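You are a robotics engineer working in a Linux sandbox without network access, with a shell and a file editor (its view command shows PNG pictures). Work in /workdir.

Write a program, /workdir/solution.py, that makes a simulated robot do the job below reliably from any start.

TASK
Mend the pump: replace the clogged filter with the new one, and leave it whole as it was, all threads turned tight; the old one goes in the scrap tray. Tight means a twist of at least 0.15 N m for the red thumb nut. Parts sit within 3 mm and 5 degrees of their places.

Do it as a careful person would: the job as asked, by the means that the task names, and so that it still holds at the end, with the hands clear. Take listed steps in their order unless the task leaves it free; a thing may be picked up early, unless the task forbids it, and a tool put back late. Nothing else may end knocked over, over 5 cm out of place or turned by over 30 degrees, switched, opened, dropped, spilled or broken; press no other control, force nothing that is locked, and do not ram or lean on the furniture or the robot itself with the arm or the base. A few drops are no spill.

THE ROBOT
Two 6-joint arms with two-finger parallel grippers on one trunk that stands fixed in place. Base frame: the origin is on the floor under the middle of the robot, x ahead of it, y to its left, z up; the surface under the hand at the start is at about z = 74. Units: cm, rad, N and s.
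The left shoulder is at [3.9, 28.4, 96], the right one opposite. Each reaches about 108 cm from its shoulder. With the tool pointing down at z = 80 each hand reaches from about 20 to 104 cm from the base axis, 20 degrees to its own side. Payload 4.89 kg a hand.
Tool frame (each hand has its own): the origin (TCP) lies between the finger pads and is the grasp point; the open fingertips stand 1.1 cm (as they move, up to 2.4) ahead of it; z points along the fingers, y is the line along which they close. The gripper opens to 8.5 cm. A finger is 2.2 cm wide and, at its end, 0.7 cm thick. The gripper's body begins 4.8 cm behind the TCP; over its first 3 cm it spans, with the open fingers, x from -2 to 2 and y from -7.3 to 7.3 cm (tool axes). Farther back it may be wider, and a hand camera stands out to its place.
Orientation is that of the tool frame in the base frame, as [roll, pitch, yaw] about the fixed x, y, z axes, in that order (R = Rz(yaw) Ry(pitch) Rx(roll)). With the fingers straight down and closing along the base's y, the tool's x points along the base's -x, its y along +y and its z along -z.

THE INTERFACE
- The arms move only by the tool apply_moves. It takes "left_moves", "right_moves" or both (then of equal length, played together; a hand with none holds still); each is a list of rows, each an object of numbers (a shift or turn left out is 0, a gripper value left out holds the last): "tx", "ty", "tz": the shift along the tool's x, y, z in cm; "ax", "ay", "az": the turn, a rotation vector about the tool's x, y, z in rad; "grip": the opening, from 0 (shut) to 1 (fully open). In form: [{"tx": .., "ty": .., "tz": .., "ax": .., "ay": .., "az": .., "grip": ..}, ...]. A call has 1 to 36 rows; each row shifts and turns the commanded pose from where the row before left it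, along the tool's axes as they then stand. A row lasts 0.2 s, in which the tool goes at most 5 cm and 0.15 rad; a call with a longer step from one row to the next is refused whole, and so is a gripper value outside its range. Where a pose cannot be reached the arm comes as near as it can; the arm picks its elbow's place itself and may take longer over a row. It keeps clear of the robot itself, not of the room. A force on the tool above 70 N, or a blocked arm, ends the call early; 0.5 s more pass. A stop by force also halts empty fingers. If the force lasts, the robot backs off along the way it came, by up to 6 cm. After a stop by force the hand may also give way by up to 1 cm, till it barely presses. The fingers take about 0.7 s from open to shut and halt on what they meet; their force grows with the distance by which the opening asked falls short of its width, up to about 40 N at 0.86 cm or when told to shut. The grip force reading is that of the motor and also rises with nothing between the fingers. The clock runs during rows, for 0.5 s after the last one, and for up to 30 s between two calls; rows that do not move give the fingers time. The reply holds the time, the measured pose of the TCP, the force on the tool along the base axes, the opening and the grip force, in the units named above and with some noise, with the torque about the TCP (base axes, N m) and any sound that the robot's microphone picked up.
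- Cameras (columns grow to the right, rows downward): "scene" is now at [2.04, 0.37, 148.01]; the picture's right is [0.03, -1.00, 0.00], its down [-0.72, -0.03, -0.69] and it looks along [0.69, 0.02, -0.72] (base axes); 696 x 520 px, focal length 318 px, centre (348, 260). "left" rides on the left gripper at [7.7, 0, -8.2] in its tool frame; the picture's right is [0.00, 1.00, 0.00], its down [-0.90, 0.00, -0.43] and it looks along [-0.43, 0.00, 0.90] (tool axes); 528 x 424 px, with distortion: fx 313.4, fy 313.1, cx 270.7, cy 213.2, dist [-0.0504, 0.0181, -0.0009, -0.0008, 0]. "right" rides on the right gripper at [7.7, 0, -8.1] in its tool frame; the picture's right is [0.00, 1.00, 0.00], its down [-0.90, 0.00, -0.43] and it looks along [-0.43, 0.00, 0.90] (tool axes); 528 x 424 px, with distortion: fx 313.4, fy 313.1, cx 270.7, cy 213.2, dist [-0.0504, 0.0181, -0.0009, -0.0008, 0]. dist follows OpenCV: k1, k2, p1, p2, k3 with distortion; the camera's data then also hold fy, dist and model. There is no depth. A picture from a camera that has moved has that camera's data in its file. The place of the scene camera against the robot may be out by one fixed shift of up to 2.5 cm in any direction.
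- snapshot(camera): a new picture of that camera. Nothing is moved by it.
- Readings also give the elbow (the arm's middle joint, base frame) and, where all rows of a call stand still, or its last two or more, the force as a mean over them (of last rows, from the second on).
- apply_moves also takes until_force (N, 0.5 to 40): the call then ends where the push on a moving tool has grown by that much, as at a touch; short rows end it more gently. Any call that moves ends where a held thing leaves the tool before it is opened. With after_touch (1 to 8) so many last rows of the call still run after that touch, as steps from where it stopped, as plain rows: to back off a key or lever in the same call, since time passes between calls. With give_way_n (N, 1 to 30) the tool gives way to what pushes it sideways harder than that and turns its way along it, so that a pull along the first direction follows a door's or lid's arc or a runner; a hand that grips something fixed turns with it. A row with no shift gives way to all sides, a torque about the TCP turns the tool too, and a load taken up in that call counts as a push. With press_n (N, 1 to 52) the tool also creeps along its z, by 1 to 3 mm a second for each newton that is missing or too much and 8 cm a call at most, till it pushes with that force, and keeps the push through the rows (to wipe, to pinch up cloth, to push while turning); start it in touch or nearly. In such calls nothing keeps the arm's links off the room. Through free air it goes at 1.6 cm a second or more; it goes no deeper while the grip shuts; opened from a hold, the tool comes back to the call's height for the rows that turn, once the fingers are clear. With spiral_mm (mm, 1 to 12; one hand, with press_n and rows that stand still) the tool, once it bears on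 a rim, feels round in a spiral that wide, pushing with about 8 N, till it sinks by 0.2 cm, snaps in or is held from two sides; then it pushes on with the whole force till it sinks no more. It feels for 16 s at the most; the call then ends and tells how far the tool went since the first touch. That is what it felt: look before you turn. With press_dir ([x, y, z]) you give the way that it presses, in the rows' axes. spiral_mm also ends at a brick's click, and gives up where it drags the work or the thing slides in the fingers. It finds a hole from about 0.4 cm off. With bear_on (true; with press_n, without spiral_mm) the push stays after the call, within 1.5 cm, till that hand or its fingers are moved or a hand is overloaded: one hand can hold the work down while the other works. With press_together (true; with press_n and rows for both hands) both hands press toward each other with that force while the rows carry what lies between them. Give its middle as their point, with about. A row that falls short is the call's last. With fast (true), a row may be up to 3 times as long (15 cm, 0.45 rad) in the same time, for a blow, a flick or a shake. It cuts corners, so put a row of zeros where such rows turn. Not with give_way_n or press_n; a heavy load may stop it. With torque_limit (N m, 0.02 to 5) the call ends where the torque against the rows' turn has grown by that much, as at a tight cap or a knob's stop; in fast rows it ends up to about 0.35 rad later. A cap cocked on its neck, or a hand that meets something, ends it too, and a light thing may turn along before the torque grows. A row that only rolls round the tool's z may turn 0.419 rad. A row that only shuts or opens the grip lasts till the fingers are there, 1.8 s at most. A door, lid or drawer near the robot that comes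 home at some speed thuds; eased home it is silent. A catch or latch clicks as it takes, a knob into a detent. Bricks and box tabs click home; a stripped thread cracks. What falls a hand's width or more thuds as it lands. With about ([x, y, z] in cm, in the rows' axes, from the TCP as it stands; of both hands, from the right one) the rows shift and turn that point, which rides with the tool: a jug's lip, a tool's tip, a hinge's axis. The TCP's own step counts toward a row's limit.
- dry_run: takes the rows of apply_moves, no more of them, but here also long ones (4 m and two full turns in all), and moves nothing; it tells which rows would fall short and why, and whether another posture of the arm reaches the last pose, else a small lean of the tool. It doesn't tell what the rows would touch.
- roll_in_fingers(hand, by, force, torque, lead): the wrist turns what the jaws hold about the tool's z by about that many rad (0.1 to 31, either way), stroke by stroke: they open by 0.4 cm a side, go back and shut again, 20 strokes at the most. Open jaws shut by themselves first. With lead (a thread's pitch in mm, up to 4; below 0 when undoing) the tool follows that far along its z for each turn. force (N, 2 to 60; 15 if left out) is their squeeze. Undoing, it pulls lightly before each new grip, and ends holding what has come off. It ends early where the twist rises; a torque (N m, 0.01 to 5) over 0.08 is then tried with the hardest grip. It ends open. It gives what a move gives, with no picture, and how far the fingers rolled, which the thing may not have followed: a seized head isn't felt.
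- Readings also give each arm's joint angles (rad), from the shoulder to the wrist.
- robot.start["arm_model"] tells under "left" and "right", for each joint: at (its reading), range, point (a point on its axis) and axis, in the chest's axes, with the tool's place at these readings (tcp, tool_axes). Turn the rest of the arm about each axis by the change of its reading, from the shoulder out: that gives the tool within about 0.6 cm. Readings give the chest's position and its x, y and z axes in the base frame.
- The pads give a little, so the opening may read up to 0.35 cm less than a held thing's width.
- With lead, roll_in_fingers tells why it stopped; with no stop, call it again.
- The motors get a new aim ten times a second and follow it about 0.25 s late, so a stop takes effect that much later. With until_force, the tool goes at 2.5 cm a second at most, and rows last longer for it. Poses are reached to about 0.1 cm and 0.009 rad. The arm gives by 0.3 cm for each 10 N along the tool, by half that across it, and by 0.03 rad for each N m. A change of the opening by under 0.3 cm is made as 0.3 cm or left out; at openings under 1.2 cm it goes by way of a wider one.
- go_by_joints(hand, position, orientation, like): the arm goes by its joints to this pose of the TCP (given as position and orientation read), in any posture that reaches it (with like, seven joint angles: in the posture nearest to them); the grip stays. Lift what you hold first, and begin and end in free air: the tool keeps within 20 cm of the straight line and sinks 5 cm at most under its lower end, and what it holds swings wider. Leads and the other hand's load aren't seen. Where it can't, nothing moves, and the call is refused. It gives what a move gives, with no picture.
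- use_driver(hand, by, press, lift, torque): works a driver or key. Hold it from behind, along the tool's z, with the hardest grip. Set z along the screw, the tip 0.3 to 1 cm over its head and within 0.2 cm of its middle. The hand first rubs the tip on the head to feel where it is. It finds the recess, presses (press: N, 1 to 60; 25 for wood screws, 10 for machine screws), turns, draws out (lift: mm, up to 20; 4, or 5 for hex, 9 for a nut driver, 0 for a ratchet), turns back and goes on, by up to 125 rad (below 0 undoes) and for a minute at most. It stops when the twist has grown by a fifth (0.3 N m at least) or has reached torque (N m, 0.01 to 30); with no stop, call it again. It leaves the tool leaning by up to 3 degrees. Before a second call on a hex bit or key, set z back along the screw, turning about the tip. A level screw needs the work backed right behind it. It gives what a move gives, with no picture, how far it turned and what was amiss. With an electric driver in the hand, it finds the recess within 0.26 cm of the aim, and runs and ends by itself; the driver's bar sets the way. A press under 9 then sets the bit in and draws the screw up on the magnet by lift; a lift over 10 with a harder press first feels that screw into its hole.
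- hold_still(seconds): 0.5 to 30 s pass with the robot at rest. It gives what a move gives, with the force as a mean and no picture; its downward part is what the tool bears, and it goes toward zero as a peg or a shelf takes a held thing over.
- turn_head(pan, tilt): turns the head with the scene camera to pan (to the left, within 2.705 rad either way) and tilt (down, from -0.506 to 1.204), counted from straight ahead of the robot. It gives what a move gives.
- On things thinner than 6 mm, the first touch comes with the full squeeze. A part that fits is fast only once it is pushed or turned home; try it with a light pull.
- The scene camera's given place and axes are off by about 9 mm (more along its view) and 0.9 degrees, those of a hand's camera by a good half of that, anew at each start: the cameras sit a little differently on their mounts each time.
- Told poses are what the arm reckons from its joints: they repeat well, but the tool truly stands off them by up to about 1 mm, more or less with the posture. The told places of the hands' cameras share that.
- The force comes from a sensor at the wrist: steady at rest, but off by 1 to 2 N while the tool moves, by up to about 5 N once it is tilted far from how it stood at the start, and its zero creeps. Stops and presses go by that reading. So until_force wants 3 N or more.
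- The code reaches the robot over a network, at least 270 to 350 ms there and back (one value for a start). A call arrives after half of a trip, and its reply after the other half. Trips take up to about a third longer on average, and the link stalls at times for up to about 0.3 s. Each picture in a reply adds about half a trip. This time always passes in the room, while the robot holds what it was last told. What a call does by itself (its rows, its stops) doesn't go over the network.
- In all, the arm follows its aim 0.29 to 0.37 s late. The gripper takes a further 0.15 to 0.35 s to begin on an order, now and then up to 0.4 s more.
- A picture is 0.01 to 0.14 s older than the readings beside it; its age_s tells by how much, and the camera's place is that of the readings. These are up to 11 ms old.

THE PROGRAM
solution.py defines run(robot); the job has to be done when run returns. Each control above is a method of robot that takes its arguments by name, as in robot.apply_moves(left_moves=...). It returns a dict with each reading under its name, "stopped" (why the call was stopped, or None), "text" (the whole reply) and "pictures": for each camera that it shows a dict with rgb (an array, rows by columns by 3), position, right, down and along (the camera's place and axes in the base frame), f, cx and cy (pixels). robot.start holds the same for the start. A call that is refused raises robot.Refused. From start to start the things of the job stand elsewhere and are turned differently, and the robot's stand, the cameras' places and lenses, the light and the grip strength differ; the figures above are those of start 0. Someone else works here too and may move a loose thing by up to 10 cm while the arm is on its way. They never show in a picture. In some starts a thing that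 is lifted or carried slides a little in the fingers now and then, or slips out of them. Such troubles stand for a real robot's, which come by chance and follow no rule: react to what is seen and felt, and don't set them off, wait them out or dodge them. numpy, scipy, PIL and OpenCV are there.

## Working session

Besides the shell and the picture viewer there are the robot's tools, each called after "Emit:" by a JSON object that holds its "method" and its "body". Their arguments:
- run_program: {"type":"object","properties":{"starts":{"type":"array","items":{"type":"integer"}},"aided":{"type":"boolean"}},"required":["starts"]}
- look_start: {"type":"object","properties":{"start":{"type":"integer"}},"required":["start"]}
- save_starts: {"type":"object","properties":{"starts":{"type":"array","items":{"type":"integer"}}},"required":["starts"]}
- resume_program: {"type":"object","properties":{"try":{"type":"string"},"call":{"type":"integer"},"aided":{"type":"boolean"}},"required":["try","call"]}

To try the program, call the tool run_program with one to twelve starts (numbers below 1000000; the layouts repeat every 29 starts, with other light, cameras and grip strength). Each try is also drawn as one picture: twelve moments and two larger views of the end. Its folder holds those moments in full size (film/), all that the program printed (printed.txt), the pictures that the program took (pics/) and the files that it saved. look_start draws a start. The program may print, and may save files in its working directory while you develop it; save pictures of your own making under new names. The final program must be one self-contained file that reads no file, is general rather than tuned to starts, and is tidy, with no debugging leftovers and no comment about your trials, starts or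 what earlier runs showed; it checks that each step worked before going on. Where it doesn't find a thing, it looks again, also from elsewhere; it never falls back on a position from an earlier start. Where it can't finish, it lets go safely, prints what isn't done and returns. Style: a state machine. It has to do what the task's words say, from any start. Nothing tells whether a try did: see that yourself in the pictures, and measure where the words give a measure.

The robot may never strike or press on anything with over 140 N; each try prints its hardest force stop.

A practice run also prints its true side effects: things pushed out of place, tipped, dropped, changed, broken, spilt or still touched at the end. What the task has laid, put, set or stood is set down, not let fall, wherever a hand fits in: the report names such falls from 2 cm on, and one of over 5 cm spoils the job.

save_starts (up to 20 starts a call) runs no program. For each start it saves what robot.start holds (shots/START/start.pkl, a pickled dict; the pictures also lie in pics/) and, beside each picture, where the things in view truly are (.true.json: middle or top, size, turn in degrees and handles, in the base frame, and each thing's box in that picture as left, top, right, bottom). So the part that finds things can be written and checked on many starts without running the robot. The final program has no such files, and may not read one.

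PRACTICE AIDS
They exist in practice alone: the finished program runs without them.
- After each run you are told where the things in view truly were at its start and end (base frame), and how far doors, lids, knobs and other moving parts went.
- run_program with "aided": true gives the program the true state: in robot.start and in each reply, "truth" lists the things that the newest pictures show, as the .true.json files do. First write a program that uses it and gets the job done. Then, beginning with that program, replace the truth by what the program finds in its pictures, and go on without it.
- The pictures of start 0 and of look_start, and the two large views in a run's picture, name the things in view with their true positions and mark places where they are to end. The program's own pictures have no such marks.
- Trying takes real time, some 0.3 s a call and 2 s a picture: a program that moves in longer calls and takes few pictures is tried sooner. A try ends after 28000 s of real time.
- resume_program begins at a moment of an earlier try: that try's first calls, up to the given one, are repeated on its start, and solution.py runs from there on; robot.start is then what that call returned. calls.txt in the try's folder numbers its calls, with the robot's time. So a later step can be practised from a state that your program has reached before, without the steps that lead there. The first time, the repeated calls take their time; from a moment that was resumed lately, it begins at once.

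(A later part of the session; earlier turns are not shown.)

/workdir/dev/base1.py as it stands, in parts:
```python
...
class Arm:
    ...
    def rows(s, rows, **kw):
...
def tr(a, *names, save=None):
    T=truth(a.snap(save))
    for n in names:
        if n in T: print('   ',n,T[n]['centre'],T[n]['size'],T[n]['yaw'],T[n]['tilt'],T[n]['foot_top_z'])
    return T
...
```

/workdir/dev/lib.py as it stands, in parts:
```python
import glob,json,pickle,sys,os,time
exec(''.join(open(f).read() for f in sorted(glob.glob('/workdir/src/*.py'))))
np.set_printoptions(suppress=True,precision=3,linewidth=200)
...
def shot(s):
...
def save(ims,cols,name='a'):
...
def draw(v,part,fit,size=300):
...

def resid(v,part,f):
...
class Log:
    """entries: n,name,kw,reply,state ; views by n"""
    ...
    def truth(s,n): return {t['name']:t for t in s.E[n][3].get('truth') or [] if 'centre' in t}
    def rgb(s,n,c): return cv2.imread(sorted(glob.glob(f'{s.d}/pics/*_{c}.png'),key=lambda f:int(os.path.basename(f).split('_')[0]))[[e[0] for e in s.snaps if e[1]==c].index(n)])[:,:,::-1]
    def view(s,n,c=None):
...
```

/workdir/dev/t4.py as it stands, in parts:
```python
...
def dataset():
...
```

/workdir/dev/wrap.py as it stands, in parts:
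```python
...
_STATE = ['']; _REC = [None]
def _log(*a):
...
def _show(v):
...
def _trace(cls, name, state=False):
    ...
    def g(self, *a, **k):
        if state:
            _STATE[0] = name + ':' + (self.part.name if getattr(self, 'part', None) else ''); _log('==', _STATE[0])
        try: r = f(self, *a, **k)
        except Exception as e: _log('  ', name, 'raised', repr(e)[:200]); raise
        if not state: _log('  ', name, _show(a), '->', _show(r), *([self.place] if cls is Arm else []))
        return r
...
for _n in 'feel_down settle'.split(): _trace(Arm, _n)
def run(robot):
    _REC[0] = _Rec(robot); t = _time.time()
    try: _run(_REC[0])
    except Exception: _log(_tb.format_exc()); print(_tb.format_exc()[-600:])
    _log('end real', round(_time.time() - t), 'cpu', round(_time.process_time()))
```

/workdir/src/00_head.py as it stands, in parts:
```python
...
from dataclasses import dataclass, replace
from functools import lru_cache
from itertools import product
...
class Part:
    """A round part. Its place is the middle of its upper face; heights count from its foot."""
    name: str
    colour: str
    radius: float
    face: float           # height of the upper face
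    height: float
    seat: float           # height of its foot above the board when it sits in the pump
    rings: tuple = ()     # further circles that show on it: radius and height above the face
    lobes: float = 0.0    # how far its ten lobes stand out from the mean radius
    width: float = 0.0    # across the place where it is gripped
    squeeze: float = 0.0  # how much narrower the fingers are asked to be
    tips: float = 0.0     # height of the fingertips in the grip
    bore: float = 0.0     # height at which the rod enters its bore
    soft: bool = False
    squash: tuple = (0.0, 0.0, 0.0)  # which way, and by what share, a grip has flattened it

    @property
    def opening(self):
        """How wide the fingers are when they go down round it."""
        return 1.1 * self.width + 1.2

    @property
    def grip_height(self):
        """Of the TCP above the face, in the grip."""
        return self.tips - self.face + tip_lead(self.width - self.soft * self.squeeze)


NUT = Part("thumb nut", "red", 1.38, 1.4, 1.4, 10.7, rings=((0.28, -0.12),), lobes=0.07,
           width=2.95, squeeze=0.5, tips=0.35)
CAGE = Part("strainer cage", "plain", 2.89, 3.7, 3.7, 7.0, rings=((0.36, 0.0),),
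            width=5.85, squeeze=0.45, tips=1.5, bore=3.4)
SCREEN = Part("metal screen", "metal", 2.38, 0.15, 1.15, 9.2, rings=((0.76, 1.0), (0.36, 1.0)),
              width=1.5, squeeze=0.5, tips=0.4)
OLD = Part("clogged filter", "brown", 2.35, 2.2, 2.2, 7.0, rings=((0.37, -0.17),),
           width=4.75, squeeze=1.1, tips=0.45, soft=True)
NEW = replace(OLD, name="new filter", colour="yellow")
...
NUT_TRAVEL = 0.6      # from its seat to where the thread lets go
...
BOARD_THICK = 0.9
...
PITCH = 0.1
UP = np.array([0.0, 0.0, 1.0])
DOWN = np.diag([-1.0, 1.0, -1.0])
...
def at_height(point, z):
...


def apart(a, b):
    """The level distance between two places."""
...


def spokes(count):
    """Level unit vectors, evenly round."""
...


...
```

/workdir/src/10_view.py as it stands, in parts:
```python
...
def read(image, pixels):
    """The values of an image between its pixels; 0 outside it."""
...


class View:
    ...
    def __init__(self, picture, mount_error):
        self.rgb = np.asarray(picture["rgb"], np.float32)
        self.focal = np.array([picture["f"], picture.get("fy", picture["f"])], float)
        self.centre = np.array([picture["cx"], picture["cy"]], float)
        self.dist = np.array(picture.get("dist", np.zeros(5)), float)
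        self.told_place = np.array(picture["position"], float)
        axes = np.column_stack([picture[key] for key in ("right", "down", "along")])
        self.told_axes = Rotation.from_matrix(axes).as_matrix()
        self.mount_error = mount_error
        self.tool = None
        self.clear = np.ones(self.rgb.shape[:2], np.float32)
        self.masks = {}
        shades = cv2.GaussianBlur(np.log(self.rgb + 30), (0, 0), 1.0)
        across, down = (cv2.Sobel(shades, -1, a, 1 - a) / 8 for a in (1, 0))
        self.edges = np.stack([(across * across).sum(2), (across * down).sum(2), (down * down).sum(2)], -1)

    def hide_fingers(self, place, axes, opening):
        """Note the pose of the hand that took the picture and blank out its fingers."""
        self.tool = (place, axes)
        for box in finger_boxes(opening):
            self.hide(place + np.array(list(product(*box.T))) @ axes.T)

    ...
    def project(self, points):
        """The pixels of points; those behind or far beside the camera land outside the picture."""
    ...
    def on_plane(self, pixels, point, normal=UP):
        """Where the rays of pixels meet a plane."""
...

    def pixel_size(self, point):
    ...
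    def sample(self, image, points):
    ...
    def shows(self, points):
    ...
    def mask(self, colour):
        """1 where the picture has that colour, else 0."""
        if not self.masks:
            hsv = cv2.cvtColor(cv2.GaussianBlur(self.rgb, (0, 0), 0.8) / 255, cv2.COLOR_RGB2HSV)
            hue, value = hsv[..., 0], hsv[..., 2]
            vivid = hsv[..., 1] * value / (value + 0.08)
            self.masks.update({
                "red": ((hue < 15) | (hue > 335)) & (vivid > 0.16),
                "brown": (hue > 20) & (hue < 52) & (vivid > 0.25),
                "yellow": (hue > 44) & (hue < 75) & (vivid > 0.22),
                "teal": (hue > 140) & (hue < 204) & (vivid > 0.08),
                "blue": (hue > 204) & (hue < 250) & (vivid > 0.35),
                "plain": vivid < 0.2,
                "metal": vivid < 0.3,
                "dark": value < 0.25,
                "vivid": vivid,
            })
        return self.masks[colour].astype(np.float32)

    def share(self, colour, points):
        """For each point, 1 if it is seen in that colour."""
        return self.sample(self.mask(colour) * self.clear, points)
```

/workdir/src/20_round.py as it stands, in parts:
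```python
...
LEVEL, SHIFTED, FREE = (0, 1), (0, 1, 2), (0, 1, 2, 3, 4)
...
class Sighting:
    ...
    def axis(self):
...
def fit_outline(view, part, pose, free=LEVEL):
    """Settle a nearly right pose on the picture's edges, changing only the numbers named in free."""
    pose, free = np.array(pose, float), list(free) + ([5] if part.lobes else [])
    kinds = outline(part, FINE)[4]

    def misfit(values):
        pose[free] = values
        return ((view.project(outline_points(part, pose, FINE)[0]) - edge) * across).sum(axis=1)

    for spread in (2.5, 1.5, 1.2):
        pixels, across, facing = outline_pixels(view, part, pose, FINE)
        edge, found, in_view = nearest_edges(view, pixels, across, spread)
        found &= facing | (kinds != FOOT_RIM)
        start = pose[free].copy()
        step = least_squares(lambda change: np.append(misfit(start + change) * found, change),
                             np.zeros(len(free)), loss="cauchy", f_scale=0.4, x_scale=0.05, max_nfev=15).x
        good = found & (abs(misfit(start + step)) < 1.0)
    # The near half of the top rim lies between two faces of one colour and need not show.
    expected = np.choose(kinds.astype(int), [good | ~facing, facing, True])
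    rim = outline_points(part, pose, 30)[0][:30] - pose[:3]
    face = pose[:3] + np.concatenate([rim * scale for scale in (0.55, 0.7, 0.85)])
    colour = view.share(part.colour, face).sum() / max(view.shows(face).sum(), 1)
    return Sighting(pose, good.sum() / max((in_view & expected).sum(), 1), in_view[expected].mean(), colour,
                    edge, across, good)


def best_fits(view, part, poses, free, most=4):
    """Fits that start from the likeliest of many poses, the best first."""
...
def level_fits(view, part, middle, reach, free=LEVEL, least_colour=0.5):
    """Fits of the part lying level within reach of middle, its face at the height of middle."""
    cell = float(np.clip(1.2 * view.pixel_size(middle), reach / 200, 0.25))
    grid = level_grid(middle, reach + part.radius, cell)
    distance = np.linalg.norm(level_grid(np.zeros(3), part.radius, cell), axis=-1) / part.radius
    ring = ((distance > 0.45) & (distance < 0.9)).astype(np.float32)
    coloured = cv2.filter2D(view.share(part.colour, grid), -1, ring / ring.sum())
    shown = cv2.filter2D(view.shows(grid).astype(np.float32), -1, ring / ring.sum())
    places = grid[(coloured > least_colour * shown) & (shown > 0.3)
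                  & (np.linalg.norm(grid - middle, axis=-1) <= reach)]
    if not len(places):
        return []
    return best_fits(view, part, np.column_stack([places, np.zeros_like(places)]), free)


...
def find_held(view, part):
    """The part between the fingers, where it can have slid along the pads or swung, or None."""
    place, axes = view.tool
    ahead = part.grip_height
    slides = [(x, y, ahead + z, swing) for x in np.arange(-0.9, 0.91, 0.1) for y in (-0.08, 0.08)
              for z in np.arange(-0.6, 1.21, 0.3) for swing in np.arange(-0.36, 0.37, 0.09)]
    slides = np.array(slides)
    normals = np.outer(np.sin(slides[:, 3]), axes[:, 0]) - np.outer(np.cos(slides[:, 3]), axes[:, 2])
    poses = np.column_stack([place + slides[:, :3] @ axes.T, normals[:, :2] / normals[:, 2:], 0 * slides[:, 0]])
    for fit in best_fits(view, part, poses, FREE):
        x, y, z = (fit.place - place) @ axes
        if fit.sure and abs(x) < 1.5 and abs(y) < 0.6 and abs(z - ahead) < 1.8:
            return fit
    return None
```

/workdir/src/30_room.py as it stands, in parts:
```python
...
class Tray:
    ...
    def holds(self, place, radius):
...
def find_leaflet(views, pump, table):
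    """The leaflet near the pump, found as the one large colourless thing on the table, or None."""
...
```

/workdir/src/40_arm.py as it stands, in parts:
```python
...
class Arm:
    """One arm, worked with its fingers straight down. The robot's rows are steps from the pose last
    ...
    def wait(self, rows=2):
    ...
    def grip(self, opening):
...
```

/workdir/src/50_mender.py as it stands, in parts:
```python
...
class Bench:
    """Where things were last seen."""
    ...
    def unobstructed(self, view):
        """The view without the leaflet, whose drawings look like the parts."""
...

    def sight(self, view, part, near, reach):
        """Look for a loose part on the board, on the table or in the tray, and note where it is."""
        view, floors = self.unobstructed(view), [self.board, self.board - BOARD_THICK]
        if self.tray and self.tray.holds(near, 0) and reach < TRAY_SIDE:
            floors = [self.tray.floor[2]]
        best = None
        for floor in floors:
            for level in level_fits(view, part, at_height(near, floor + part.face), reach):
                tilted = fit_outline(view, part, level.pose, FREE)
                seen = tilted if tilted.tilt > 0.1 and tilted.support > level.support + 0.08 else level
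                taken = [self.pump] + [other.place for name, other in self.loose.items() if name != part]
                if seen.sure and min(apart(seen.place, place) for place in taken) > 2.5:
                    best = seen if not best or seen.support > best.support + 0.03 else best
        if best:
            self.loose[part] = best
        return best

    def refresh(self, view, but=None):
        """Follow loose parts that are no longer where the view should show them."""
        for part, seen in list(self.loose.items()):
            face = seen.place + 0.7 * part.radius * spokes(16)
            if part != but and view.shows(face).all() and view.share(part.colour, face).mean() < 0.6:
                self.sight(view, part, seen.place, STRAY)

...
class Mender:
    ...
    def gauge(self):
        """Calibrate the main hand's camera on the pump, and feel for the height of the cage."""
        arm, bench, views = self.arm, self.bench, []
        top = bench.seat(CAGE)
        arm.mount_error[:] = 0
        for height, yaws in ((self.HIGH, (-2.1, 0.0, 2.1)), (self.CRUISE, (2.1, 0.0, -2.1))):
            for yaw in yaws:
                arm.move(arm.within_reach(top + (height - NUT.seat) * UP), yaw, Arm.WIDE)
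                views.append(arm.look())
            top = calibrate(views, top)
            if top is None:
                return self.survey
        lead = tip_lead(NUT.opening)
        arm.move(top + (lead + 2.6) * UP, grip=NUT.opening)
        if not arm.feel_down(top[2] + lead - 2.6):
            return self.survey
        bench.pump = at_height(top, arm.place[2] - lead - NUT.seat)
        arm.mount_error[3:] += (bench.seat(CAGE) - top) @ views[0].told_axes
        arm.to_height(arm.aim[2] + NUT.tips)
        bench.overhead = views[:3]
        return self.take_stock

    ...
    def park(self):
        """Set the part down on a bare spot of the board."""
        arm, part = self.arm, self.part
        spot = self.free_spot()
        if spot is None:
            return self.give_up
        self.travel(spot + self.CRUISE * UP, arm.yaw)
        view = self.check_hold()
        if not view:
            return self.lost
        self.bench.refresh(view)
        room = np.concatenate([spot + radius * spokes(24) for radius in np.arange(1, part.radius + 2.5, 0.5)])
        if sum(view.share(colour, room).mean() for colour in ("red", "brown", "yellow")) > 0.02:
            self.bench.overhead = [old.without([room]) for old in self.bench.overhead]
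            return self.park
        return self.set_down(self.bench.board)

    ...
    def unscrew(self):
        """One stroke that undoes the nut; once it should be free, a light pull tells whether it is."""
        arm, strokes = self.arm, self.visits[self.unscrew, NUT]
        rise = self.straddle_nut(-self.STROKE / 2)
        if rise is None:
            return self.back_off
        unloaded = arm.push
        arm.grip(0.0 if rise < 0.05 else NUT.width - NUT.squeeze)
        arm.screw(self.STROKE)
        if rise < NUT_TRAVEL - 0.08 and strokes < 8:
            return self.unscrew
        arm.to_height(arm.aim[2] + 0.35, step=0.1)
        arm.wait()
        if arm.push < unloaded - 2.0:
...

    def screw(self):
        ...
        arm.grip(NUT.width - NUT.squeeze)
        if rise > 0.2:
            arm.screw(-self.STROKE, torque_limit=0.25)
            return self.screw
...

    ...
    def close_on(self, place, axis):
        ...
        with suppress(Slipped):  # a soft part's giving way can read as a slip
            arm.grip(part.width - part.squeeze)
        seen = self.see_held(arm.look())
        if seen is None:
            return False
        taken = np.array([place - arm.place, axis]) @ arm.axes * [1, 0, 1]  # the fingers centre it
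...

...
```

```bash
cd /workdir; cat > dev/calls.py <<'E'
exec(open('/workdir/dev/lib.py').read())
L=Log(sys.argv[1]); a,b=int(sys.argv[2]),int(sys.argv[3]); t0=0
N={'thumb nut':'red thumb nut'}
for n,name,kw,r,st in L.E:
    t=r.get('time_s',t0)
    if a<=n<=b:
        part=st.split(':')[-1]; part=N.get(part,part)
        if name=='snapshot':
            T=L.truth(n); print(n,st.split(':')[0],'snap',*[(k[:8],T[k]['centre'],T[k]['yaw'],T[k]['tilt']) for k in [part]+sys.argv[4:] if k in T])
        elif name=='apply_moves':
            h='left' if 'left_moves' in kw else 'right'; rows=kw[h+'_moves']
            snd=[l for l in r['text'].split('\n') if 'sound' in l or 'heard' in l]
            print(n,f'{t-t0:.1f}s',len(rows),'rows','g%.1f'%(rows[0]['grip']*8.5) if 'grip' in rows[0] else '',r[h+'_position'],'F',r[h+'_force'],'Tz',r[h+'_wrist_torque'][2],'op',r[h+'_opening'],r[h+'_gripper_force'],(r['stopped'] or '')[8:62],*snd)
    t0=t
E
python3 dev/calls.py 012_start1 47 68; python3 dev/calls.py 012_start1 82 89;  python3 dev/calls.py 012_start1 131 135
python3 - <<'E'
exec(open('/workdir/dev/lib.py').read())
L=Log('012_start1'); M=Log('012_start9')
ims=[L.view(n).rgb[60:380,90:450] for n in (115,125,133,135)]+[M.view(n).rgb[60:380,90:450] for n in (110,112,116,120)]
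save(ims,4)
E
```

```text
47 1.8s 1 rows  [70.62, -7.03, 89.0] F [0.3, -0.5, -0.3] Tz 0.0 op 4.46 0.1 
48 2.5s 1 rows g2.5 [70.62, -7.02, 89.01] F [0.4, -0.4, -0.5] Tz 0.0 op 2.99 16.2 
49 3.8s 14 rows  [70.6, -7.01, 89.1] F [0.4, 0.5, -2.6] Tz -0.01 op 2.99 17.7 
50 1.7s 1 rows g4.4 [70.61, -7.0, 89.24] F [0.1, 0.0, 0.0] Tz 0.0 op 4.39 0.1 
51 4.1s 15 rows  [70.57, -7.08, 89.15] F [0.2, -0.3, -0.3] Tz 0.0 op 4.39 0.0 
52 unscrew snap ('red thum', [70.5, -7.0, 86.7], -92.0, 0)
53 3.1s 1 rows g2.5 [70.55, -7.06, 89.15] F [0.2, 0.3, -0.3] Tz 0.0 op 2.92 16.6 
54 3.9s 14 rows  [70.6, -7.07, 89.26] F [0.6, -0.5, -0.7] Tz -0.02 op 2.92 16.8 
55 1.8s 4 rows  [70.59, -7.08, 89.51] F [0.2, 0.2, -4.3] Tz 0.0 op 2.92 16.8 
56 1.4s 2 rows  [70.6, -7.08, 89.52] F [0.4, 0.3, -4.3] Tz 0.0 op 2.92 16.5 
57 1.8s 4 rows  [70.62, -7.08, 89.28] F [0.2, -0.2, -2.8] Tz 0.0 op 2.92 16.8 
58 1.7s 1 rows g4.4 [70.62, -7.08, 89.28] F [0.3, -0.1, -0.5] Tz 0.0 op 4.46 0.1 
59 4.0s 15 rows  [70.61, -7.07, 89.3] F [0.4, -0.3, 0.1] Tz 0.0 op 4.46 0.0 
60 unscrew snap ('red thum', [70.5, -7.0, 86.8], -128.0, 0)
61 3.2s 1 rows g2.5 [70.6, -7.07, 89.3] F [0.3, -0.3, -0.2] Tz 0.0 op 2.99 17.1 
62 3.8s 14 rows  [70.59, -7.04, 89.41] F [0.6, -0.4, -0.5] Tz 0.02 op 2.99 17.0 
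63 1.8s 4 rows  [70.56, -7.06, 89.79] F [0.2, -0.1, -0.3] Tz 0.0 op 2.99 17.0 
64 1.5s 2 rows  [70.56, -7.06, 89.8] F [0.2, -0.2, -0.2] Tz 0.01 op 2.99 17.0 
65 1.2s 1 rows g2.5 [70.56, -7.06, 89.8] F [0.3, 0.1, -0.3] Tz 0.01 op 2.99 16.4 
66 unscrew snap ('red thum', [70.5, -7.0, 87.3], -165.0, 0)
67 2.7s 3 rows  [70.55, -7.06, 92.32] F [0.3, 0.1, -0.9] Tz 0.0 op 2.99 16.7 
68 carry snap ('red thum', [70.5, -7.0, 89.9], -165.0, 0)
82 2.5s 7 rows  [70.67, -7.15, 85.34] F [0.4, 0.0, 0.0] Tz 0.02 op 7.6 0.2 
83 2.5s 1 rows g5.4 [70.67, -7.16, 85.37] F [0.2, 0.1, 0.0] Tz 0.02 op 5.87 16.8 
84 fetch snap ('strainer', [70.6, -7.0, 83.7], 91.0, 0)
85 2.8s 7 rows  [70.65, -7.12, 90.76] F [0.1, 0.0, -0.2] Tz 0.0 op 5.4 0.1 in row 6 (right hand): the held thing left the tool; t
86 1.5s 2 rows  [70.62, -7.13, 92.0] F [0.4, 0.0, -0.7] Tz 0.0 op 5.4 0.1 
87 carry snap ('strainer', [70.6, -7.0, 83.7], 93.0, 0)
88 2.5s 1 rows g8.5 [70.54, -7.01, 91.98] F [0.5, 0.0, -0.4] Tz 0.0 op 8.53 0.1 
89 lost snap ('strainer', [70.6, -7.0, 83.7], 93.0, 0)
131 2.3s 6 rows  [70.59, -7.12, 84.68] F [0.3, -0.2, -0.2] Tz 0.02 op 6.41 0.0 
132 2.5s 1 rows g3.6 [70.61, -7.11, 84.8] F [0.3, 0.0, 2.2] Tz 0.02 op 3.6 7.2 
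133 fetch snap ('clogged ', [70.5, -7.0, 83.0], 91.0, 0)
134 3.5s 8 rows  [70.59, -7.12, 91.97] F [0.3, -0.2, -0.9] Tz 0.01 op 3.82 4.4 
135 carry snap ('clogged ', [70.6, -7.0, 90.3], 92.0, 0)
```

View /workdir/v/a.png

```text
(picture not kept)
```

```bash
cd /workdir; python3 - <<'E'
exec(open('/workdir/dev/lib.py').read())
from collections import defaultdict
S=defaultdict(list)
for s in sorted(map(int,os.listdir('shots'))):
    d,T=shot(s)
    for k in ('new filter','clogged filter','metal screen','strainer cage','red thumb nut'):
        if k in T: S[k].append(tuple(T[k]['size']))
    if s<12: print(s,[ (round(d['pictures'][h]['f']), ((np.array(d['pictures'][h]['position'])-d[h+'_position'])@DOWN).round(1).tolist()) for h in ('left','right')])
for k in S: print(k,Counter(S[k]).most_common(6))
L=Log('012_start1'); M=Log('012_start9')
for X,ns in ((L,(115,125,129,133,135,137)),(M,(110,120))):
    for n in ns:
        if X.E[n][1]!='snapshot': continue
        T=X.truth(n); v=X.view(n); print(n,v.focal,v.opening,[(k,T[k]['size'],T[k]['centre']) for k in ('clogged filter','metal screen') if k in T])
E
```

```text
0 [(313, [7.7, 0.0, -8.2]), (313, [7.7, -0.0, -8.2])]
1 [(313, [7.7, -0.0, -8.2]), (313, [7.6, 0.0, -8.3])]
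2 [(313, [7.7, -0.0, -8.2]), (313, [7.7, -0.0, -8.3])]
3 [(313, [7.9, 0.0, -8.1]), (313, [7.7, 0.0, -8.3])]
4 [(313, [7.7, -0.0, -8.2]), (313, [7.7, 0.0, -8.2])]
5 [(313, [7.7, 0.0, -8.2]), (313, [7.6, 0.0, -8.3])]
6 [(313, [7.7, 0.0, -8.2]), (313, [7.6, 0.0, -8.0])]
7 [(313, [7.7, 0.0, -8.2]), (313, [7.7, 0.0, -8.3])]
8 [(313, [7.7, 0.0, -8.2]), (313, [7.8, -0.0, -8.2])]
9 [(313, [7.7, 0.0, -8.2]), (313, [7.7, 0.0, -8.2])]
10 [(313, [7.7, -0.0, -8.2]), (313, [7.7, -0.0, -8.3])]
11 [(313, [7.7, -0.0, -8.2]), (313, [7.7, -0.0, -8.2])]
new filter [((4.8, 4.7, 2.2), 39)]
strainer cage [((5.9, 5.8, 3.7), 39)]
red thumb nut [((3.0, 2.9, 1.4), 39)]
clogged filter [((4.8, 4.7, 2.2), 38)]
metal screen [((4.8, 4.7, 1.1), 11)]
115 [313.4 313.1] 1.58 [('clogged filter', [4.8, 4.7, 2.2], [70.5, -7.0, 83.0]), ('metal screen', [4.8, 4.7, 1.1], [70.6, -7.0, 84.7])]
125 [313.4 313.1] 2.92 [('clogged filter', [4.8, 4.7, 2.2], [70.5, -7.0, 83.0]), ('metal screen', [4.8, 4.7, 1.1], [62.5, -20.9, 75.5])]
129 [313.4 313.1] 6.41 [('clogged filter', [4.8, 4.7, 2.2], [70.5, -7.0, 83.0]), ('metal screen', [4.8, 4.7, 1.1], [62.5, -20.9, 75.5])]
133 [313.4 313.1] 3.6 [('clogged filter', [4.8, 4.7, 2.2], [70.5, -7.0, 83.0]), ('metal screen', [4.8, 4.7, 1.1], [62.5, -20.9, 75.5])]
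135 [313.4 313.1] 3.82 [('clogged filter', [4.8, 4.7, 2.2], [70.6, -7.0, 90.3]), ('metal screen', [4.8, 4.7, 1.1], [62.5, -20.9, 75.5])]
137 [313.4 313.1] 3.82 [('clogged filter', [4.8, 4.7, 2.2], [64.1, 13.7, 90.2])]
110 [313.4 313.1] 8.52 [('clogged filter', [4.8, 4.7, 2.2], [79.4, 1.9, 83.0]), ('metal screen', [4.8, 4.7, 1.1], [88.7, 20.8, 75.5])]
120 [313.4 313.1] 3.79 [('clogged filter', [4.8, 4.7, 2.2], [79.4, 1.9, 83.0]), ('metal screen', [4.8, 4.7, 1.1], [88.7, 20.8, 75.5])]
```

```bash
cd /workdir; cat >> dev/lib.py <<'E'
class End(Exception): pass
class Fake:
    class Refused(Exception): pass
    def __init__(s,L,upto=10**9): s.L,s.n,s.upto=L,0,min(upto,len(L.E)-1); s.start=s.reply()
    def reply(s):
        r=dict(s.L.E[s.n][3]); r['pictures']={c:{**p,'rgb':s.L.rgb(s.n,c)} for c,p in r['pictures'].items()}; return r
    def __getattr__(s,name):
        def call(**kw):
            if s.n>=s.upto or s.L.E[s.n+1][1]!=name: raise End(s.n)
            s.n+=1; return s.reply()
        return call
def replay(L,upto=10**9):
    m=Mender(Fake(L,upto))
    try: m.run()
    except End as e:
        if e.args[0]<min(upto,len(L.E)-1): print('diverged at',e)
    for a in m.arms: L.mount[a.side][:]=a.mount_error
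    return m
def calibrated(d):
    L=Log(d)
    for k,v in pickle.load(open(L.d+'/mounts.pkl','rb')).items(): L.mount[k][:]=v
    return L
E
python3 - <<'E'
p='/workdir/dev/wrap.py'; s=open(p).read()
s=s.replace("_log('==', _STATE[0])","_log('==', _STATE[0])\n            with open('mounts.pkl', 'wb') as m: _pickle.dump({x.side: x.mount_error for x in self.arms}, m)")
s=s.replace("name, _show(a), '->'","name, '' if name == 'note' else _show(a), '->'")
open(p,'w').write(s)
exec(open('/workdir/dev/lib.py').read())
L=Log('012_start1'); M=Log('012_start9'); replay(L,24); replay(M,113); print(L.mount,M.mount)
for X in (L,M): pickle.dump({k:X.mount[k] for k in ('left','right')},open(X.d+'/mounts.pkl','wb'))
ims=[]
for X,n,part in ((L,115,SCREEN),(L,125,SCREEN),(L,129,OLD),(L,133,OLD),(L,135,OLD),(M,110,OLD),(M,116,OLD),(M,120,OLD)):
    v=X.view(n); t=X.truth(n)[part.name]; pose=np.array([*t['centre'][:2],t['foot_top_z'][0]+part.face+(0.09 if X is L else 0),0,0,0])
    if part.soft and v.opening<4.7: part=replace(part,squash=tuple(v.tool[1][:,1]*(1-v.opening/4.75)))
    f=fit_outline(v,part,pose,FREE); print(n,f.pose-pose,f.support,f.in_view,f.colour,resid(v,part,f)); f.pose=pose
    ims.append(draw(v,part,f,380))
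save(ims,4)
E
```

```text
{'scene': array([0., 0., 0., 0., 0., 0.]), 'left': array([0., 0., 0., 0., 0., 0.]), 'right': array([ 0.001,  0.012, -0.014,  0.339,  0.455, -0.686])} {'scene': array([0., 0., 0., 0., 0., 0.]), 'left': array([ 0.003, -0.001,  0.011, -0.347, -0.697,  0.891]), 'right': array([ 0.   ,  0.   ,  0.   , -0.916, -0.271,  0.641])}
115 [-0.07  -0.002 -0.145  0.02   0.038  0.   ] 0.9236641221374046 0.6328502415458938 1.0  [80 0.001] [17 0.003] [24 -0.007]
125 [-0.403  0.247 -1.707  0.002 -0.022  0.   ] 0.8682926829268293 1.0 1.0  [122 0.000] [26 -0.024] [30 -0.014]
129 [ 0.037 -0.047 -0.127 -0.028 -0.012  0.   ] 0.9279661016949152 1.0 0.924493408203125  [141 -0.002] [61 -0.001] [17 0.003]
133 [ 0.072 -0.051 -0.044  0.01   0.029  0.   ] 0.6595744680851063 0.8584474885844748 0.8752906972711737  [67 -0.000] [40 0.001] [17 -0.005]
135 [-0.089 -0.07  -0.186 -0.019 -0.005  0.   ] 0.9615384615384616 0.8625592417061612 1.0072907534512607  [89 0.001] [62 -0.000] [24 -0.026]
110 [ 0.003 -0.029  0.023 -0.004  0.002  0.   ] 0.9414225941422594 1.0 0.2651830037434896  [149 -0.000] [60 0.001] [16 -0.027]
116 [ 0.093  0.09  -0.075 -0.002 -0.001  0.   ] 0.9071729957805907 1.0 0.7725972493489583  [142 -0.001] [56 0.002] [17 -0.003]
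120 [ 0.174  0.145 -0.189  0.007 -0.025  0.   ] 0.859375 0.8687782805429864 0.41512333263050427  [97 0.001] [45 0.003] [23 0.002]
```

View /workdir/v/a.png

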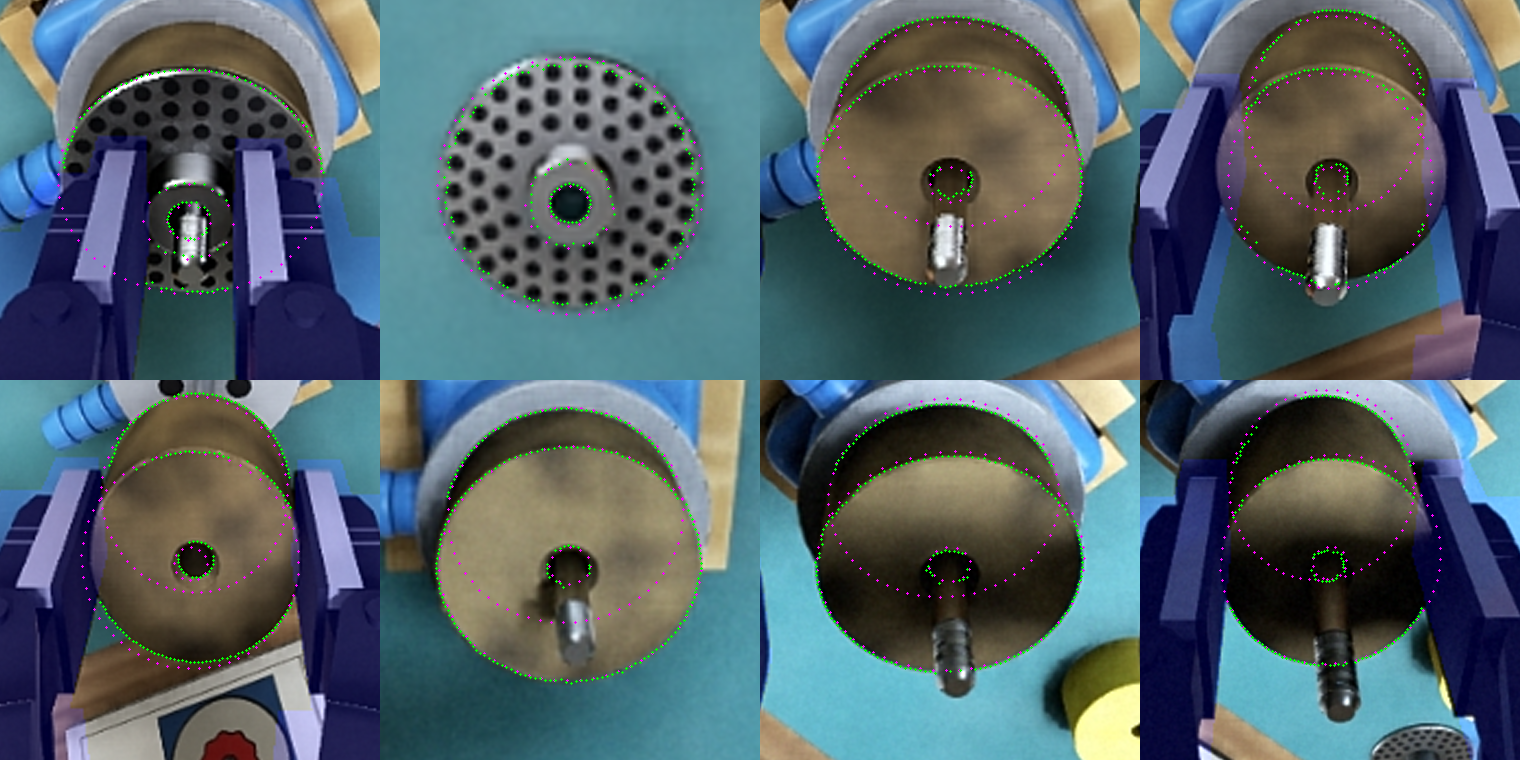

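```bash
cd /workdir
cat > dev/colstat.py <<'E'
exec(open('/workdir/dev/lib.py').read())
from collections import defaultdict
S=defaultdict(list)
for d in sorted(glob.glob('/workdir/runs/*/log.pkl')):
    d=d[:-8]
    if len(sys.argv)>1 and not any(a in d for a in sys.argv[1:]): continue
    L=calibrated(d) if os.path.exists(d+'/mounts.pkl') else Log(d)
    for n,c,st,_ in L.snaps:
        if c=='scene' or n==0: continue
        T=L.truth(n); v=None
        for part,name in ((OLD,OLD.name),(NEW,NEW.name),(NUT,'red thumb nut'),(CAGE,CAGE.name),(SCREEN,SCREEN.name)):
            if name not in T: continue
            t=T[name]; top=at_height(t['centre'],t['foot_top_z'][0]+part.face)
            if any(apart(u['centre'],top)<3 and u['foot_top_z'][1]>t['foot_top_z'][1]+0.1 and k in('strainer cage','metal screen') for k,u in T.items()): continue
            v=v or L.view(n); pts=np.concatenate([top+r*part.radius*spokes(20) for r in (0.62,0.7)]); ok=v.shows(pts)
            if ok.mean()<0.5: continue
            hsv=cv2.cvtColor(v.sample(cv2.GaussianBlur(v.rgb,(0,0),0.8),pts[ok])[None]/255,cv2.COLOR_RGB2HSV)[0]
            h=(hsv[:,0]+60)%360-60; S[name].append((np.median(h),np.median(hsv[:,1]*hsv[:,2]/(hsv[:,2]+.08)),np.median(hsv[:,2]),v.share(part.colour,pts[ok]).mean()))
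for k in S:
    print(k,len(S[k])); print(np.percentile(S[k],[0,2,10,50,90,98,100],axis=0).T.round(2))
E
python3 dev/colstat.py
```

```text
new filter 121
[[24.14 45.54 49.72 59.87 61.03 64.5  86.19]
 [ 0.18  0.22  0.31  0.39  0.56  0.62  0.63]
 [ 0.53  0.67  0.8   0.95  1.    1.    1.  ]
 [ 0.13  0.49  0.71  1.    1.    1.    1.  ]]
red thumb nut 163
[[-14.89  -7.92  -1.45   0.48   2.29   8.9  108.5 ]
 [  0.03   0.14   0.35   0.63   0.74   0.77   0.78]
 [  0.12   0.24   0.33   0.86   0.96   1.     1.  ]
 [  0.     0.42   0.95   1.     1.     1.     1.  ]]
strainer cage 124
[[ -0.43   3.27  11.31  37.41 210.24 216.97 219.9 ]
 [  0.     0.02   0.03   0.04   0.12   0.14   0.17]
 [  0.16   0.17   0.32   0.86   0.99   1.     1.  ]
 [  0.51   0.59   0.64   0.7    1.     1.     1.  ]]
metal screen 42
[[ 13.78  21.84  64.18 188.13 214.15 225.51 229.01]
 [  0.01   0.02   0.02   0.03   0.04   0.06   0.07]
 [  0.04   0.14   0.22   0.27   0.3    0.68   0.83]
 [  0.98   0.99   1.     1.     1.     1.     1.  ]]
clogged filter 52
[[35.67 35.71 35.79 43.09 43.86 44.33 45.18]
 [ 0.23  0.23  0.24  0.27  0.3   0.31  0.32]
 [ 0.11  0.12  0.14  0.31  0.4   0.49  0.53]
 [ 0.2   0.25  0.34  0.83  1.    1.    1.  ]]
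```

```bash
cd /workdir; cat > dev/ed.py <<'E'
def ed(f,*pairs):
    import glob
    p=glob.glob(f'/workdir/src/{f}*')[0] if not f.startswith('/') else f; s=open(p).read()
    for a,b in zip(pairs[::2],pairs[1::2]):
        if isinstance(a,tuple):
            i=s.index(a[0]); j=s.index(a[1],i); assert s.count(a[0])==1,a; s=s[:i]+b+s[j:]
        else:
            assert s.count(a)==1,(s.count(a),a); s=s.replace(a,b)
    open(p,'w').write(s)
E
python3 - <<'E'
exec(open('/workdir/dev/ed.py').read())
ed('00','''    width: float = 0.0 ''','''    holes: float = 0.0    # the width of the small holes in its face
    width: float = 0.0 ''',"              width=1.5, squeeze=0.5, tips=0.4)","              holes=0.3, width=1.55, squeeze=0.5, tips=0.4)",
"from functools import lru_cache","from functools import cached_property, lru_cache")
ed('10',("        shades = cv2.GaussianBlur(np.log","    def hide_fingers"),'''
    @cached_property
    def edges(self):
        """The colour gradient's three products, for each pixel."""
        shades = cv2.GaussianBlur(np.log(self.rgb + 30), (0, 0), 1.0)
        across, down = (cv2.Sobel(shades, -1, a, 1 - a) / 8 for a in (1, 0))
        return np.stack([(across * across).sum(2), (across * down).sum(2), (down * down).sum(2)], axis=-1)

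''','''    @property
    def place(self):''','''    def plugged(self, width, place):
        """A copy without dark holes of that width at place, whose row could be taken for a rim."""
        if not width:
            return self
        size = 2 * int(0.7 * width / self.pixel_size(place)) + 3
        other = copy(self)
        other.rgb = cv2.morphologyEx(self.rgb, cv2.MORPH_CLOSE, cv2.getStructuringElement(cv2.MORPH_ELLIPSE, (size, size)))
        vars(other).pop("edges", None)
        return other

    @property
    def place(self):''',
'''"brown": (hue > 20) & (hue < 52) & (vivid > 0.25),''','''"brown": (hue > 15) & (hue < 62) & (vivid > 0.12) & (value < 0.75) | (value < 0.1),''',
'''"yellow": (hue > 44) & (hue < 75) & (vivid > 0.22),''','''"yellow": (hue > 42) & (hue < 90) & (vivid > 0.16) & (value > 0.3),''')
ed('20','''    return best_fits(view, part, np.column_stack(''','''    return best_fits(view.plugged(part.holes, middle), part, np.column_stack(''',
"for fit in best_fits(view, part, poses, FREE):","for fit in best_fits(view.plugged(part.holes, poses[0, :3]), part, poses, FREE):")
ed('50',("    def sight(self","    def refresh("),'''    def sight(self, view, part, near, reach):
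        """Look for a loose part in the tray, on the board or on the table, and note where it is."""
        view, found = self.unobstructed(view), []
        taken = [self.pump] + [seen.place for other, seen in self.loose.items() if other != part]
        for floor in (self.board, self.board - BOARD_THICK):
            for seen in level_fits(view, part, at_height(near, floor + part.face), reach):
                around = seen.place + (part.radius + 1.2) * spokes(36)
                board, same = (view.part_seen(colour, around) for colour in ("teal", part.colour))
                if self.tray and self.tray.holds(seen.place, 1.0):
                    place = view.on_plane(view.project(seen.place), self.tray.floor + part.face * UP)[0]
                    seen = fit_outline(view, part, [*place, *seen.pose[3:]])
                elif (board < 0.1 if floor == self.board else board > 0.45) or same > 0.7 and part is not OLD:
                    continue
                elif board < 0.9:
                    tilted = fit_outline(view, part, seen.pose, FREE)
                    seen = tilted if tilted.tilt > 0.1 and tilted.support > seen.support + 0.08 else seen
                if seen.sure and min(apart(seen.place, place) for place in taken) > 2.5:
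                    found.append(seen)
        if found:
            self.loose[part] = max(found, key=lambda seen: seen.support)
        return self.loose[part] if found else None

''',"arm.place[2] - lead - NUT.seat)","arm.place[2] - lead - NUT.seat - 0.06)",
"        if rise < NUT_TRAVEL - 0.08 and strokes < 8:","        if strokes * self.STROKE / (2 * np.pi) * PITCH < NUT_TRAVEL:",
"if rise > 0.2:\n","if rise > 0.25:\n",
'''            arm.grip(part.width - part.squeeze)
        seen''','''            arm.grip(part.width - part.squeeze)
        with suppress(Slipped):
            arm.wait()
        seen''',
'''for colour in ("red", "brown", "yellow")''','''for colour in ("red", "yellow")''')
ed('10','''        return self.sample(self.mask(colour) * self.clear, points)
''','''        return self.sample(self.mask(colour) * self.clear, points)

    def part_seen(self, colour, points):
        """What share of the points in view has that colour."""
        return self.share(colour, points).sum() / max(self.sample(self.clear, points).sum(), 1)
''')
ed('20',"    colour = view.share(part.colour, face).sum() / max(view.shows(face).sum(), 1)\n","    colour = view.part_seen(part.colour, face)\n")
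import re,glob
for p in glob.glob('/workdir/src/*.py')+['/workdir/dev/colstat.py']:
    s=open(p).read(); s=s.replace('.share(','.coloured(').replace('def share(','def coloured(').replace('part_seen','share'); open(p,'w').write(s)
ed('/workdir/dev/wrap.py',"def run(robot):","""_follow = Arm.follow
def _f(self, *a, **k):
    try: return _follow(self, *a, **k)
    finally:
        with open('aims.txt', 'a') as f: print(_REC[0]._n - 1, *self.aim.round(3), round(self.yaw, 3), file=f)
Arm.follow = _f
def run(robot):""")
E
cat > dev/t5.py <<'E'
__name__='x'; exec(open('/workdir/dev/t4.py').read())
for s,V,S,T,p in dataset():
    b=Bench(); b.pump=p-10.7*UP; b.leaflet=find_leaflet(V[:3]+[S],p,74); t=T['new filter']; out=f'{s} {t["tilt"]} '
    t0=time.time()
    for k,v in enumerate(V[:3]+V[6:]):
        f=b.sight(v,NEW,b.pump if k<3 else np.array(t['centre'])+[3,3,0],45 if k<3 else 12)
        out+=' | '+(f'{(f.place-1.1*f.axis-t["centre"]).round(1)} {np.degrees(f.tilt):.0f} s{f.support:.2f}' if f else 'none')
    print(out,round(time.time()-t0,1))
E
python3 dev/t5.py
cat > dev/t6.py <<'E'
exec(open('/workdir/dev/lib.py').read())
# in-hand fits against truth
P={p.name:p for p in (NUT,CAGE,SCREEN,OLD,NEW)}
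for d in sys.argv[1:]:
    L=calibrated(d); cnt=Counter()
    for n,c,st,r in L.snaps:
        if c=='scene' or n==0 or ':' not in st or not st.split(':')[1]: continue
        part=P[st.split(':')[1]]; name='red thumb nut' if part is NUT else part.name; T=L.truth(n)
        if r[c+'_opening']>part.width+0.3 or name not in T: continue
        cnt[part]+=1
        if cnt[part]>4: continue
        v=L.view(n); t=T[name]; true=at_height(t['centre'],t['foot_top_z'][0]+part.face)
        if part.soft: part=replace(part,squash=tuple(v.tool[1][:,1]*(1-v.opening/4.75)))
        t0=time.time(); f=find_held(v,part)
        print(d,n,st,((true-v.tool[0])@v.tool[1]).round(2),t['tilt'],f and f'err {((f.place-true)@v.tool[1]).round(2)} {(f.axis@v.tool[1])[:2].round(2)} s{f.support:.2f} v{f.in_view:.2f} c{f.colour:.2f}',round(time.time()-t0,1))
E
python3 dev/t6.py 012_start1 012_start9 | grep -E "screen|clogged"
```

```text
1 0  | [0.3 0.2 0. ] 0 s0.96 | [0.3 0.1 0. ] 0 s0.99 | [14.1 52.3 -0.9] 0 s0.59 | [0.1 0.  0. ] 0 s0.97 1.3
2 0  | [0.3 0.  0. ] 0 s0.95 | [ 0.2 -0.   0. ] 0 s0.89 | [ 0.2 -0.   0. ] 0 s0.90 | [ 0. -0.  0.] 0 s0.89 1.0
9 0  | [ 0.  -0.2  0. ] 0 s0.81 | [ 0.  -0.2  0. ] 0 s0.96 | [ 0.1 -0.3  0. ] 0 s0.97 | [-0.  -0.1  0. ] 0 s0.97 0.9
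12 0  | [0.  0.1 0. ] 0 s0.98 | [0.  0.1 0. ] 0 s0.92 | [0. 0. 0.] 0 s0.97 | [0.  0.1 0. ] 0 s0.89 1.0
15 0  | [  9.2 -52.2  -2.8] 13 s0.70 | [-0.1 -0.1  0. ] 0 s1.00 | [-0.  -0.2  0. ] 0 s0.99 | [-0. -0.  0.] 0 s1.00 1.1
17 15  | [0.2 0.2 0.3] 14 s0.94 | [0.1 0.2 0.3] 0 s0.97 | [ 9.  60.  -0.6] 0 s0.70 | [ 0.1 -0.1  0.2] 15 s1.00 2.0
23 0  | [ 0.1 -0.   0. ] 0 s0.98 | [ 0. -0.  0.] 0 s0.97 | [ 0.  -0.1  0. ] 0 s0.92 | [ 0.  -0.1  0. ] 0 s0.90 1.1
24 0  | [-0.   0.1  0. ] 0 s0.99 | [-0.1  0.1  0. ] 0 s0.95 | [-0.  0.  0.] 0 s1.00 | [0. 0. 0.] 0 s0.97 0.9
27 12  | [0.3 0.6 0.6] 11 s0.99 | [0.  0.6 0.8] 10 s0.96 | [-7.2 62.6 -0.5] 0 s0.58 | [0.1 0.2 0.5] 11 s0.99 1.6
50 5  | [-0.  -0.  -0.2] 0 s0.75 | [ 0.   0.  -0.2] 0 s1.00 | [-0.1  0.1 -0.2] 0 s0.70 | [ 0.  -0.1 -0.2] 0 s0.83 1.1
57 0  | [-0.  0.  0.] 0 s0.93 | [-0.2  0.1  0. ] 0 s0.88 | [-0.1  0.1  0. ] 0 s0.80 | [-0.1 -0.   0. ] 0 s0.80 1.2
16 0  | [-0.1  0.3  0. ] 0 s0.95 | [-0.1  0.2  0. ] 0 s0.98 | [-0.   0.3  0. ] 0 s1.00 0.7
20 0  | [0.  0.1 0. ] 0 s0.96 | [0.1 0.  0. ] 0 s0.94 | [0.1 0.  0. ] 0 s0.84 1.1
21 5  | [ 0.2 -0.1 -0.1] 17 s1.00 | [-0.1  0.1 -0.2] 0 s0.75 | [-0.1 -0.1 -0.2] 0 s0.70 1.0
28 0  | [-0.1  0.1  0. ] 0 s0.91 | [-0.1  0.2  0. ] 0 s0.85 | [-0.1  0.1  0. ] 0 s0.77 0.8
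012_start1 115 fetch:metal screen [-0.02 -0.04  2.74] 0 err [-0.19  0.    0.17] [-0.01 -0.01] s0.73 v0.63 c1.00 0.2
012_start1 117 carry:metal screen [-0.03 -0.06  2.7 ] 0 err [-0.27  0.01  0.36] [0.01 0.01] s0.93 v0.64 c1.00 0.2
012_start1 119 park:metal screen [ 0.01 -0.02  2.69] 0 err [-0.37 -0.01  0.51] [0.03 0.01] s0.72 v0.63 c1.00 0.3
012_start1 133 fetch:clogged filter [-0.15 -0.05  0.7 ] 0 err [ 0.24  0.07 -0.77] [-0.26  0.01] s0.86 v0.81 c0.92 0.3
012_start1 135 carry:clogged filter [-0.05 -0.11  0.57] 0 err [-0.02  0.08  0.12] [0.01 0.  ] s0.93 v0.86 c1.00 0.3
012_start1 137 scrap:clogged filter [-0.13  0.05  0.68] 0 err [ 0.01 -0.04  0.02] [-0.01  0.02] s0.92 v0.87 c1.00 0.3
012_start1 142 carry:clogged filter [-0.16 -0.04  0.62] 0 err [ 0.09 -0.    0.07] [ 0.01 -0.  ] s0.94 v0.87 c1.00 0.3
012_start9 96 fetch:metal screen [ 0.21 -0.02  2.62] 0 err [-0.39  0.06  0.99] [-0.16  0.03] s0.65 v0.76 c1.00 0.2
012_start9 98 carry:metal screen [ 0.24 -0.02  2.61] 0 err [-0.21  0.08  0.23] [-0.    0.01] s0.84 v0.69 c1.00 0.2
012_start9 100 park:metal screen [ 0.18 -0.05  2.66] 0 err [-0.24  0.11  0.3 ] [ 0.02 -0.01] s0.75 v0.69 c1.00 0.2
012_start9 120 fetch:clogged filter [ 0.1  -0.02  0.49] 0 err [-0.21 -0.04  0.17] [ 0.01 -0.02] s0.84 v0.85 c0.96 0.3
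012_start9 130 fetch:clogged filter [-0.01  0.04  0.47] 0 err [-0.16 -0.11  0.21] [ 0.01 -0.03] s0.87 v0.87 c0.97 0.3
012_start9 140 fetch:clogged filter [0.   0.01 0.45] 0 err [-0.13 -0.1   0.18] [ 0.01 -0.03] s0.84 v0.87 c0.97 0.3
012_start9 150 fetch:clogged filter [ 0.05 -0.    0.39] 0 err [-0.14 -0.09  0.14] [ 0. -0.] s0.92 v0.85 c0.98 0.2
```

```bash
cd /workdir; python3 - <<'E'
exec(open('/workdir/dev/lib.py').read())
L=calibrated('012_start1'); M=calibrated('012_start9'); ims=[]; raw=[]
for X,n in ((L,117),(L,119),(M,96),(M,100)):
    v=X.view(n); f=find_held(v,SCREEN); ims.append(draw(v.plugged(0.3,f.place),SCREEN,f,380)); v.clear[:]=1; f.good[:]=False
    t=X.truth(n)[SCREEN.name]; f.pose=np.array([*t['centre'][:2],t['foot_top_z'][0]+.15,0,0,0]); raw.append(draw(v,SCREEN,f,380))
save(raw+ims,4)
E
```

```text
(no output)
```

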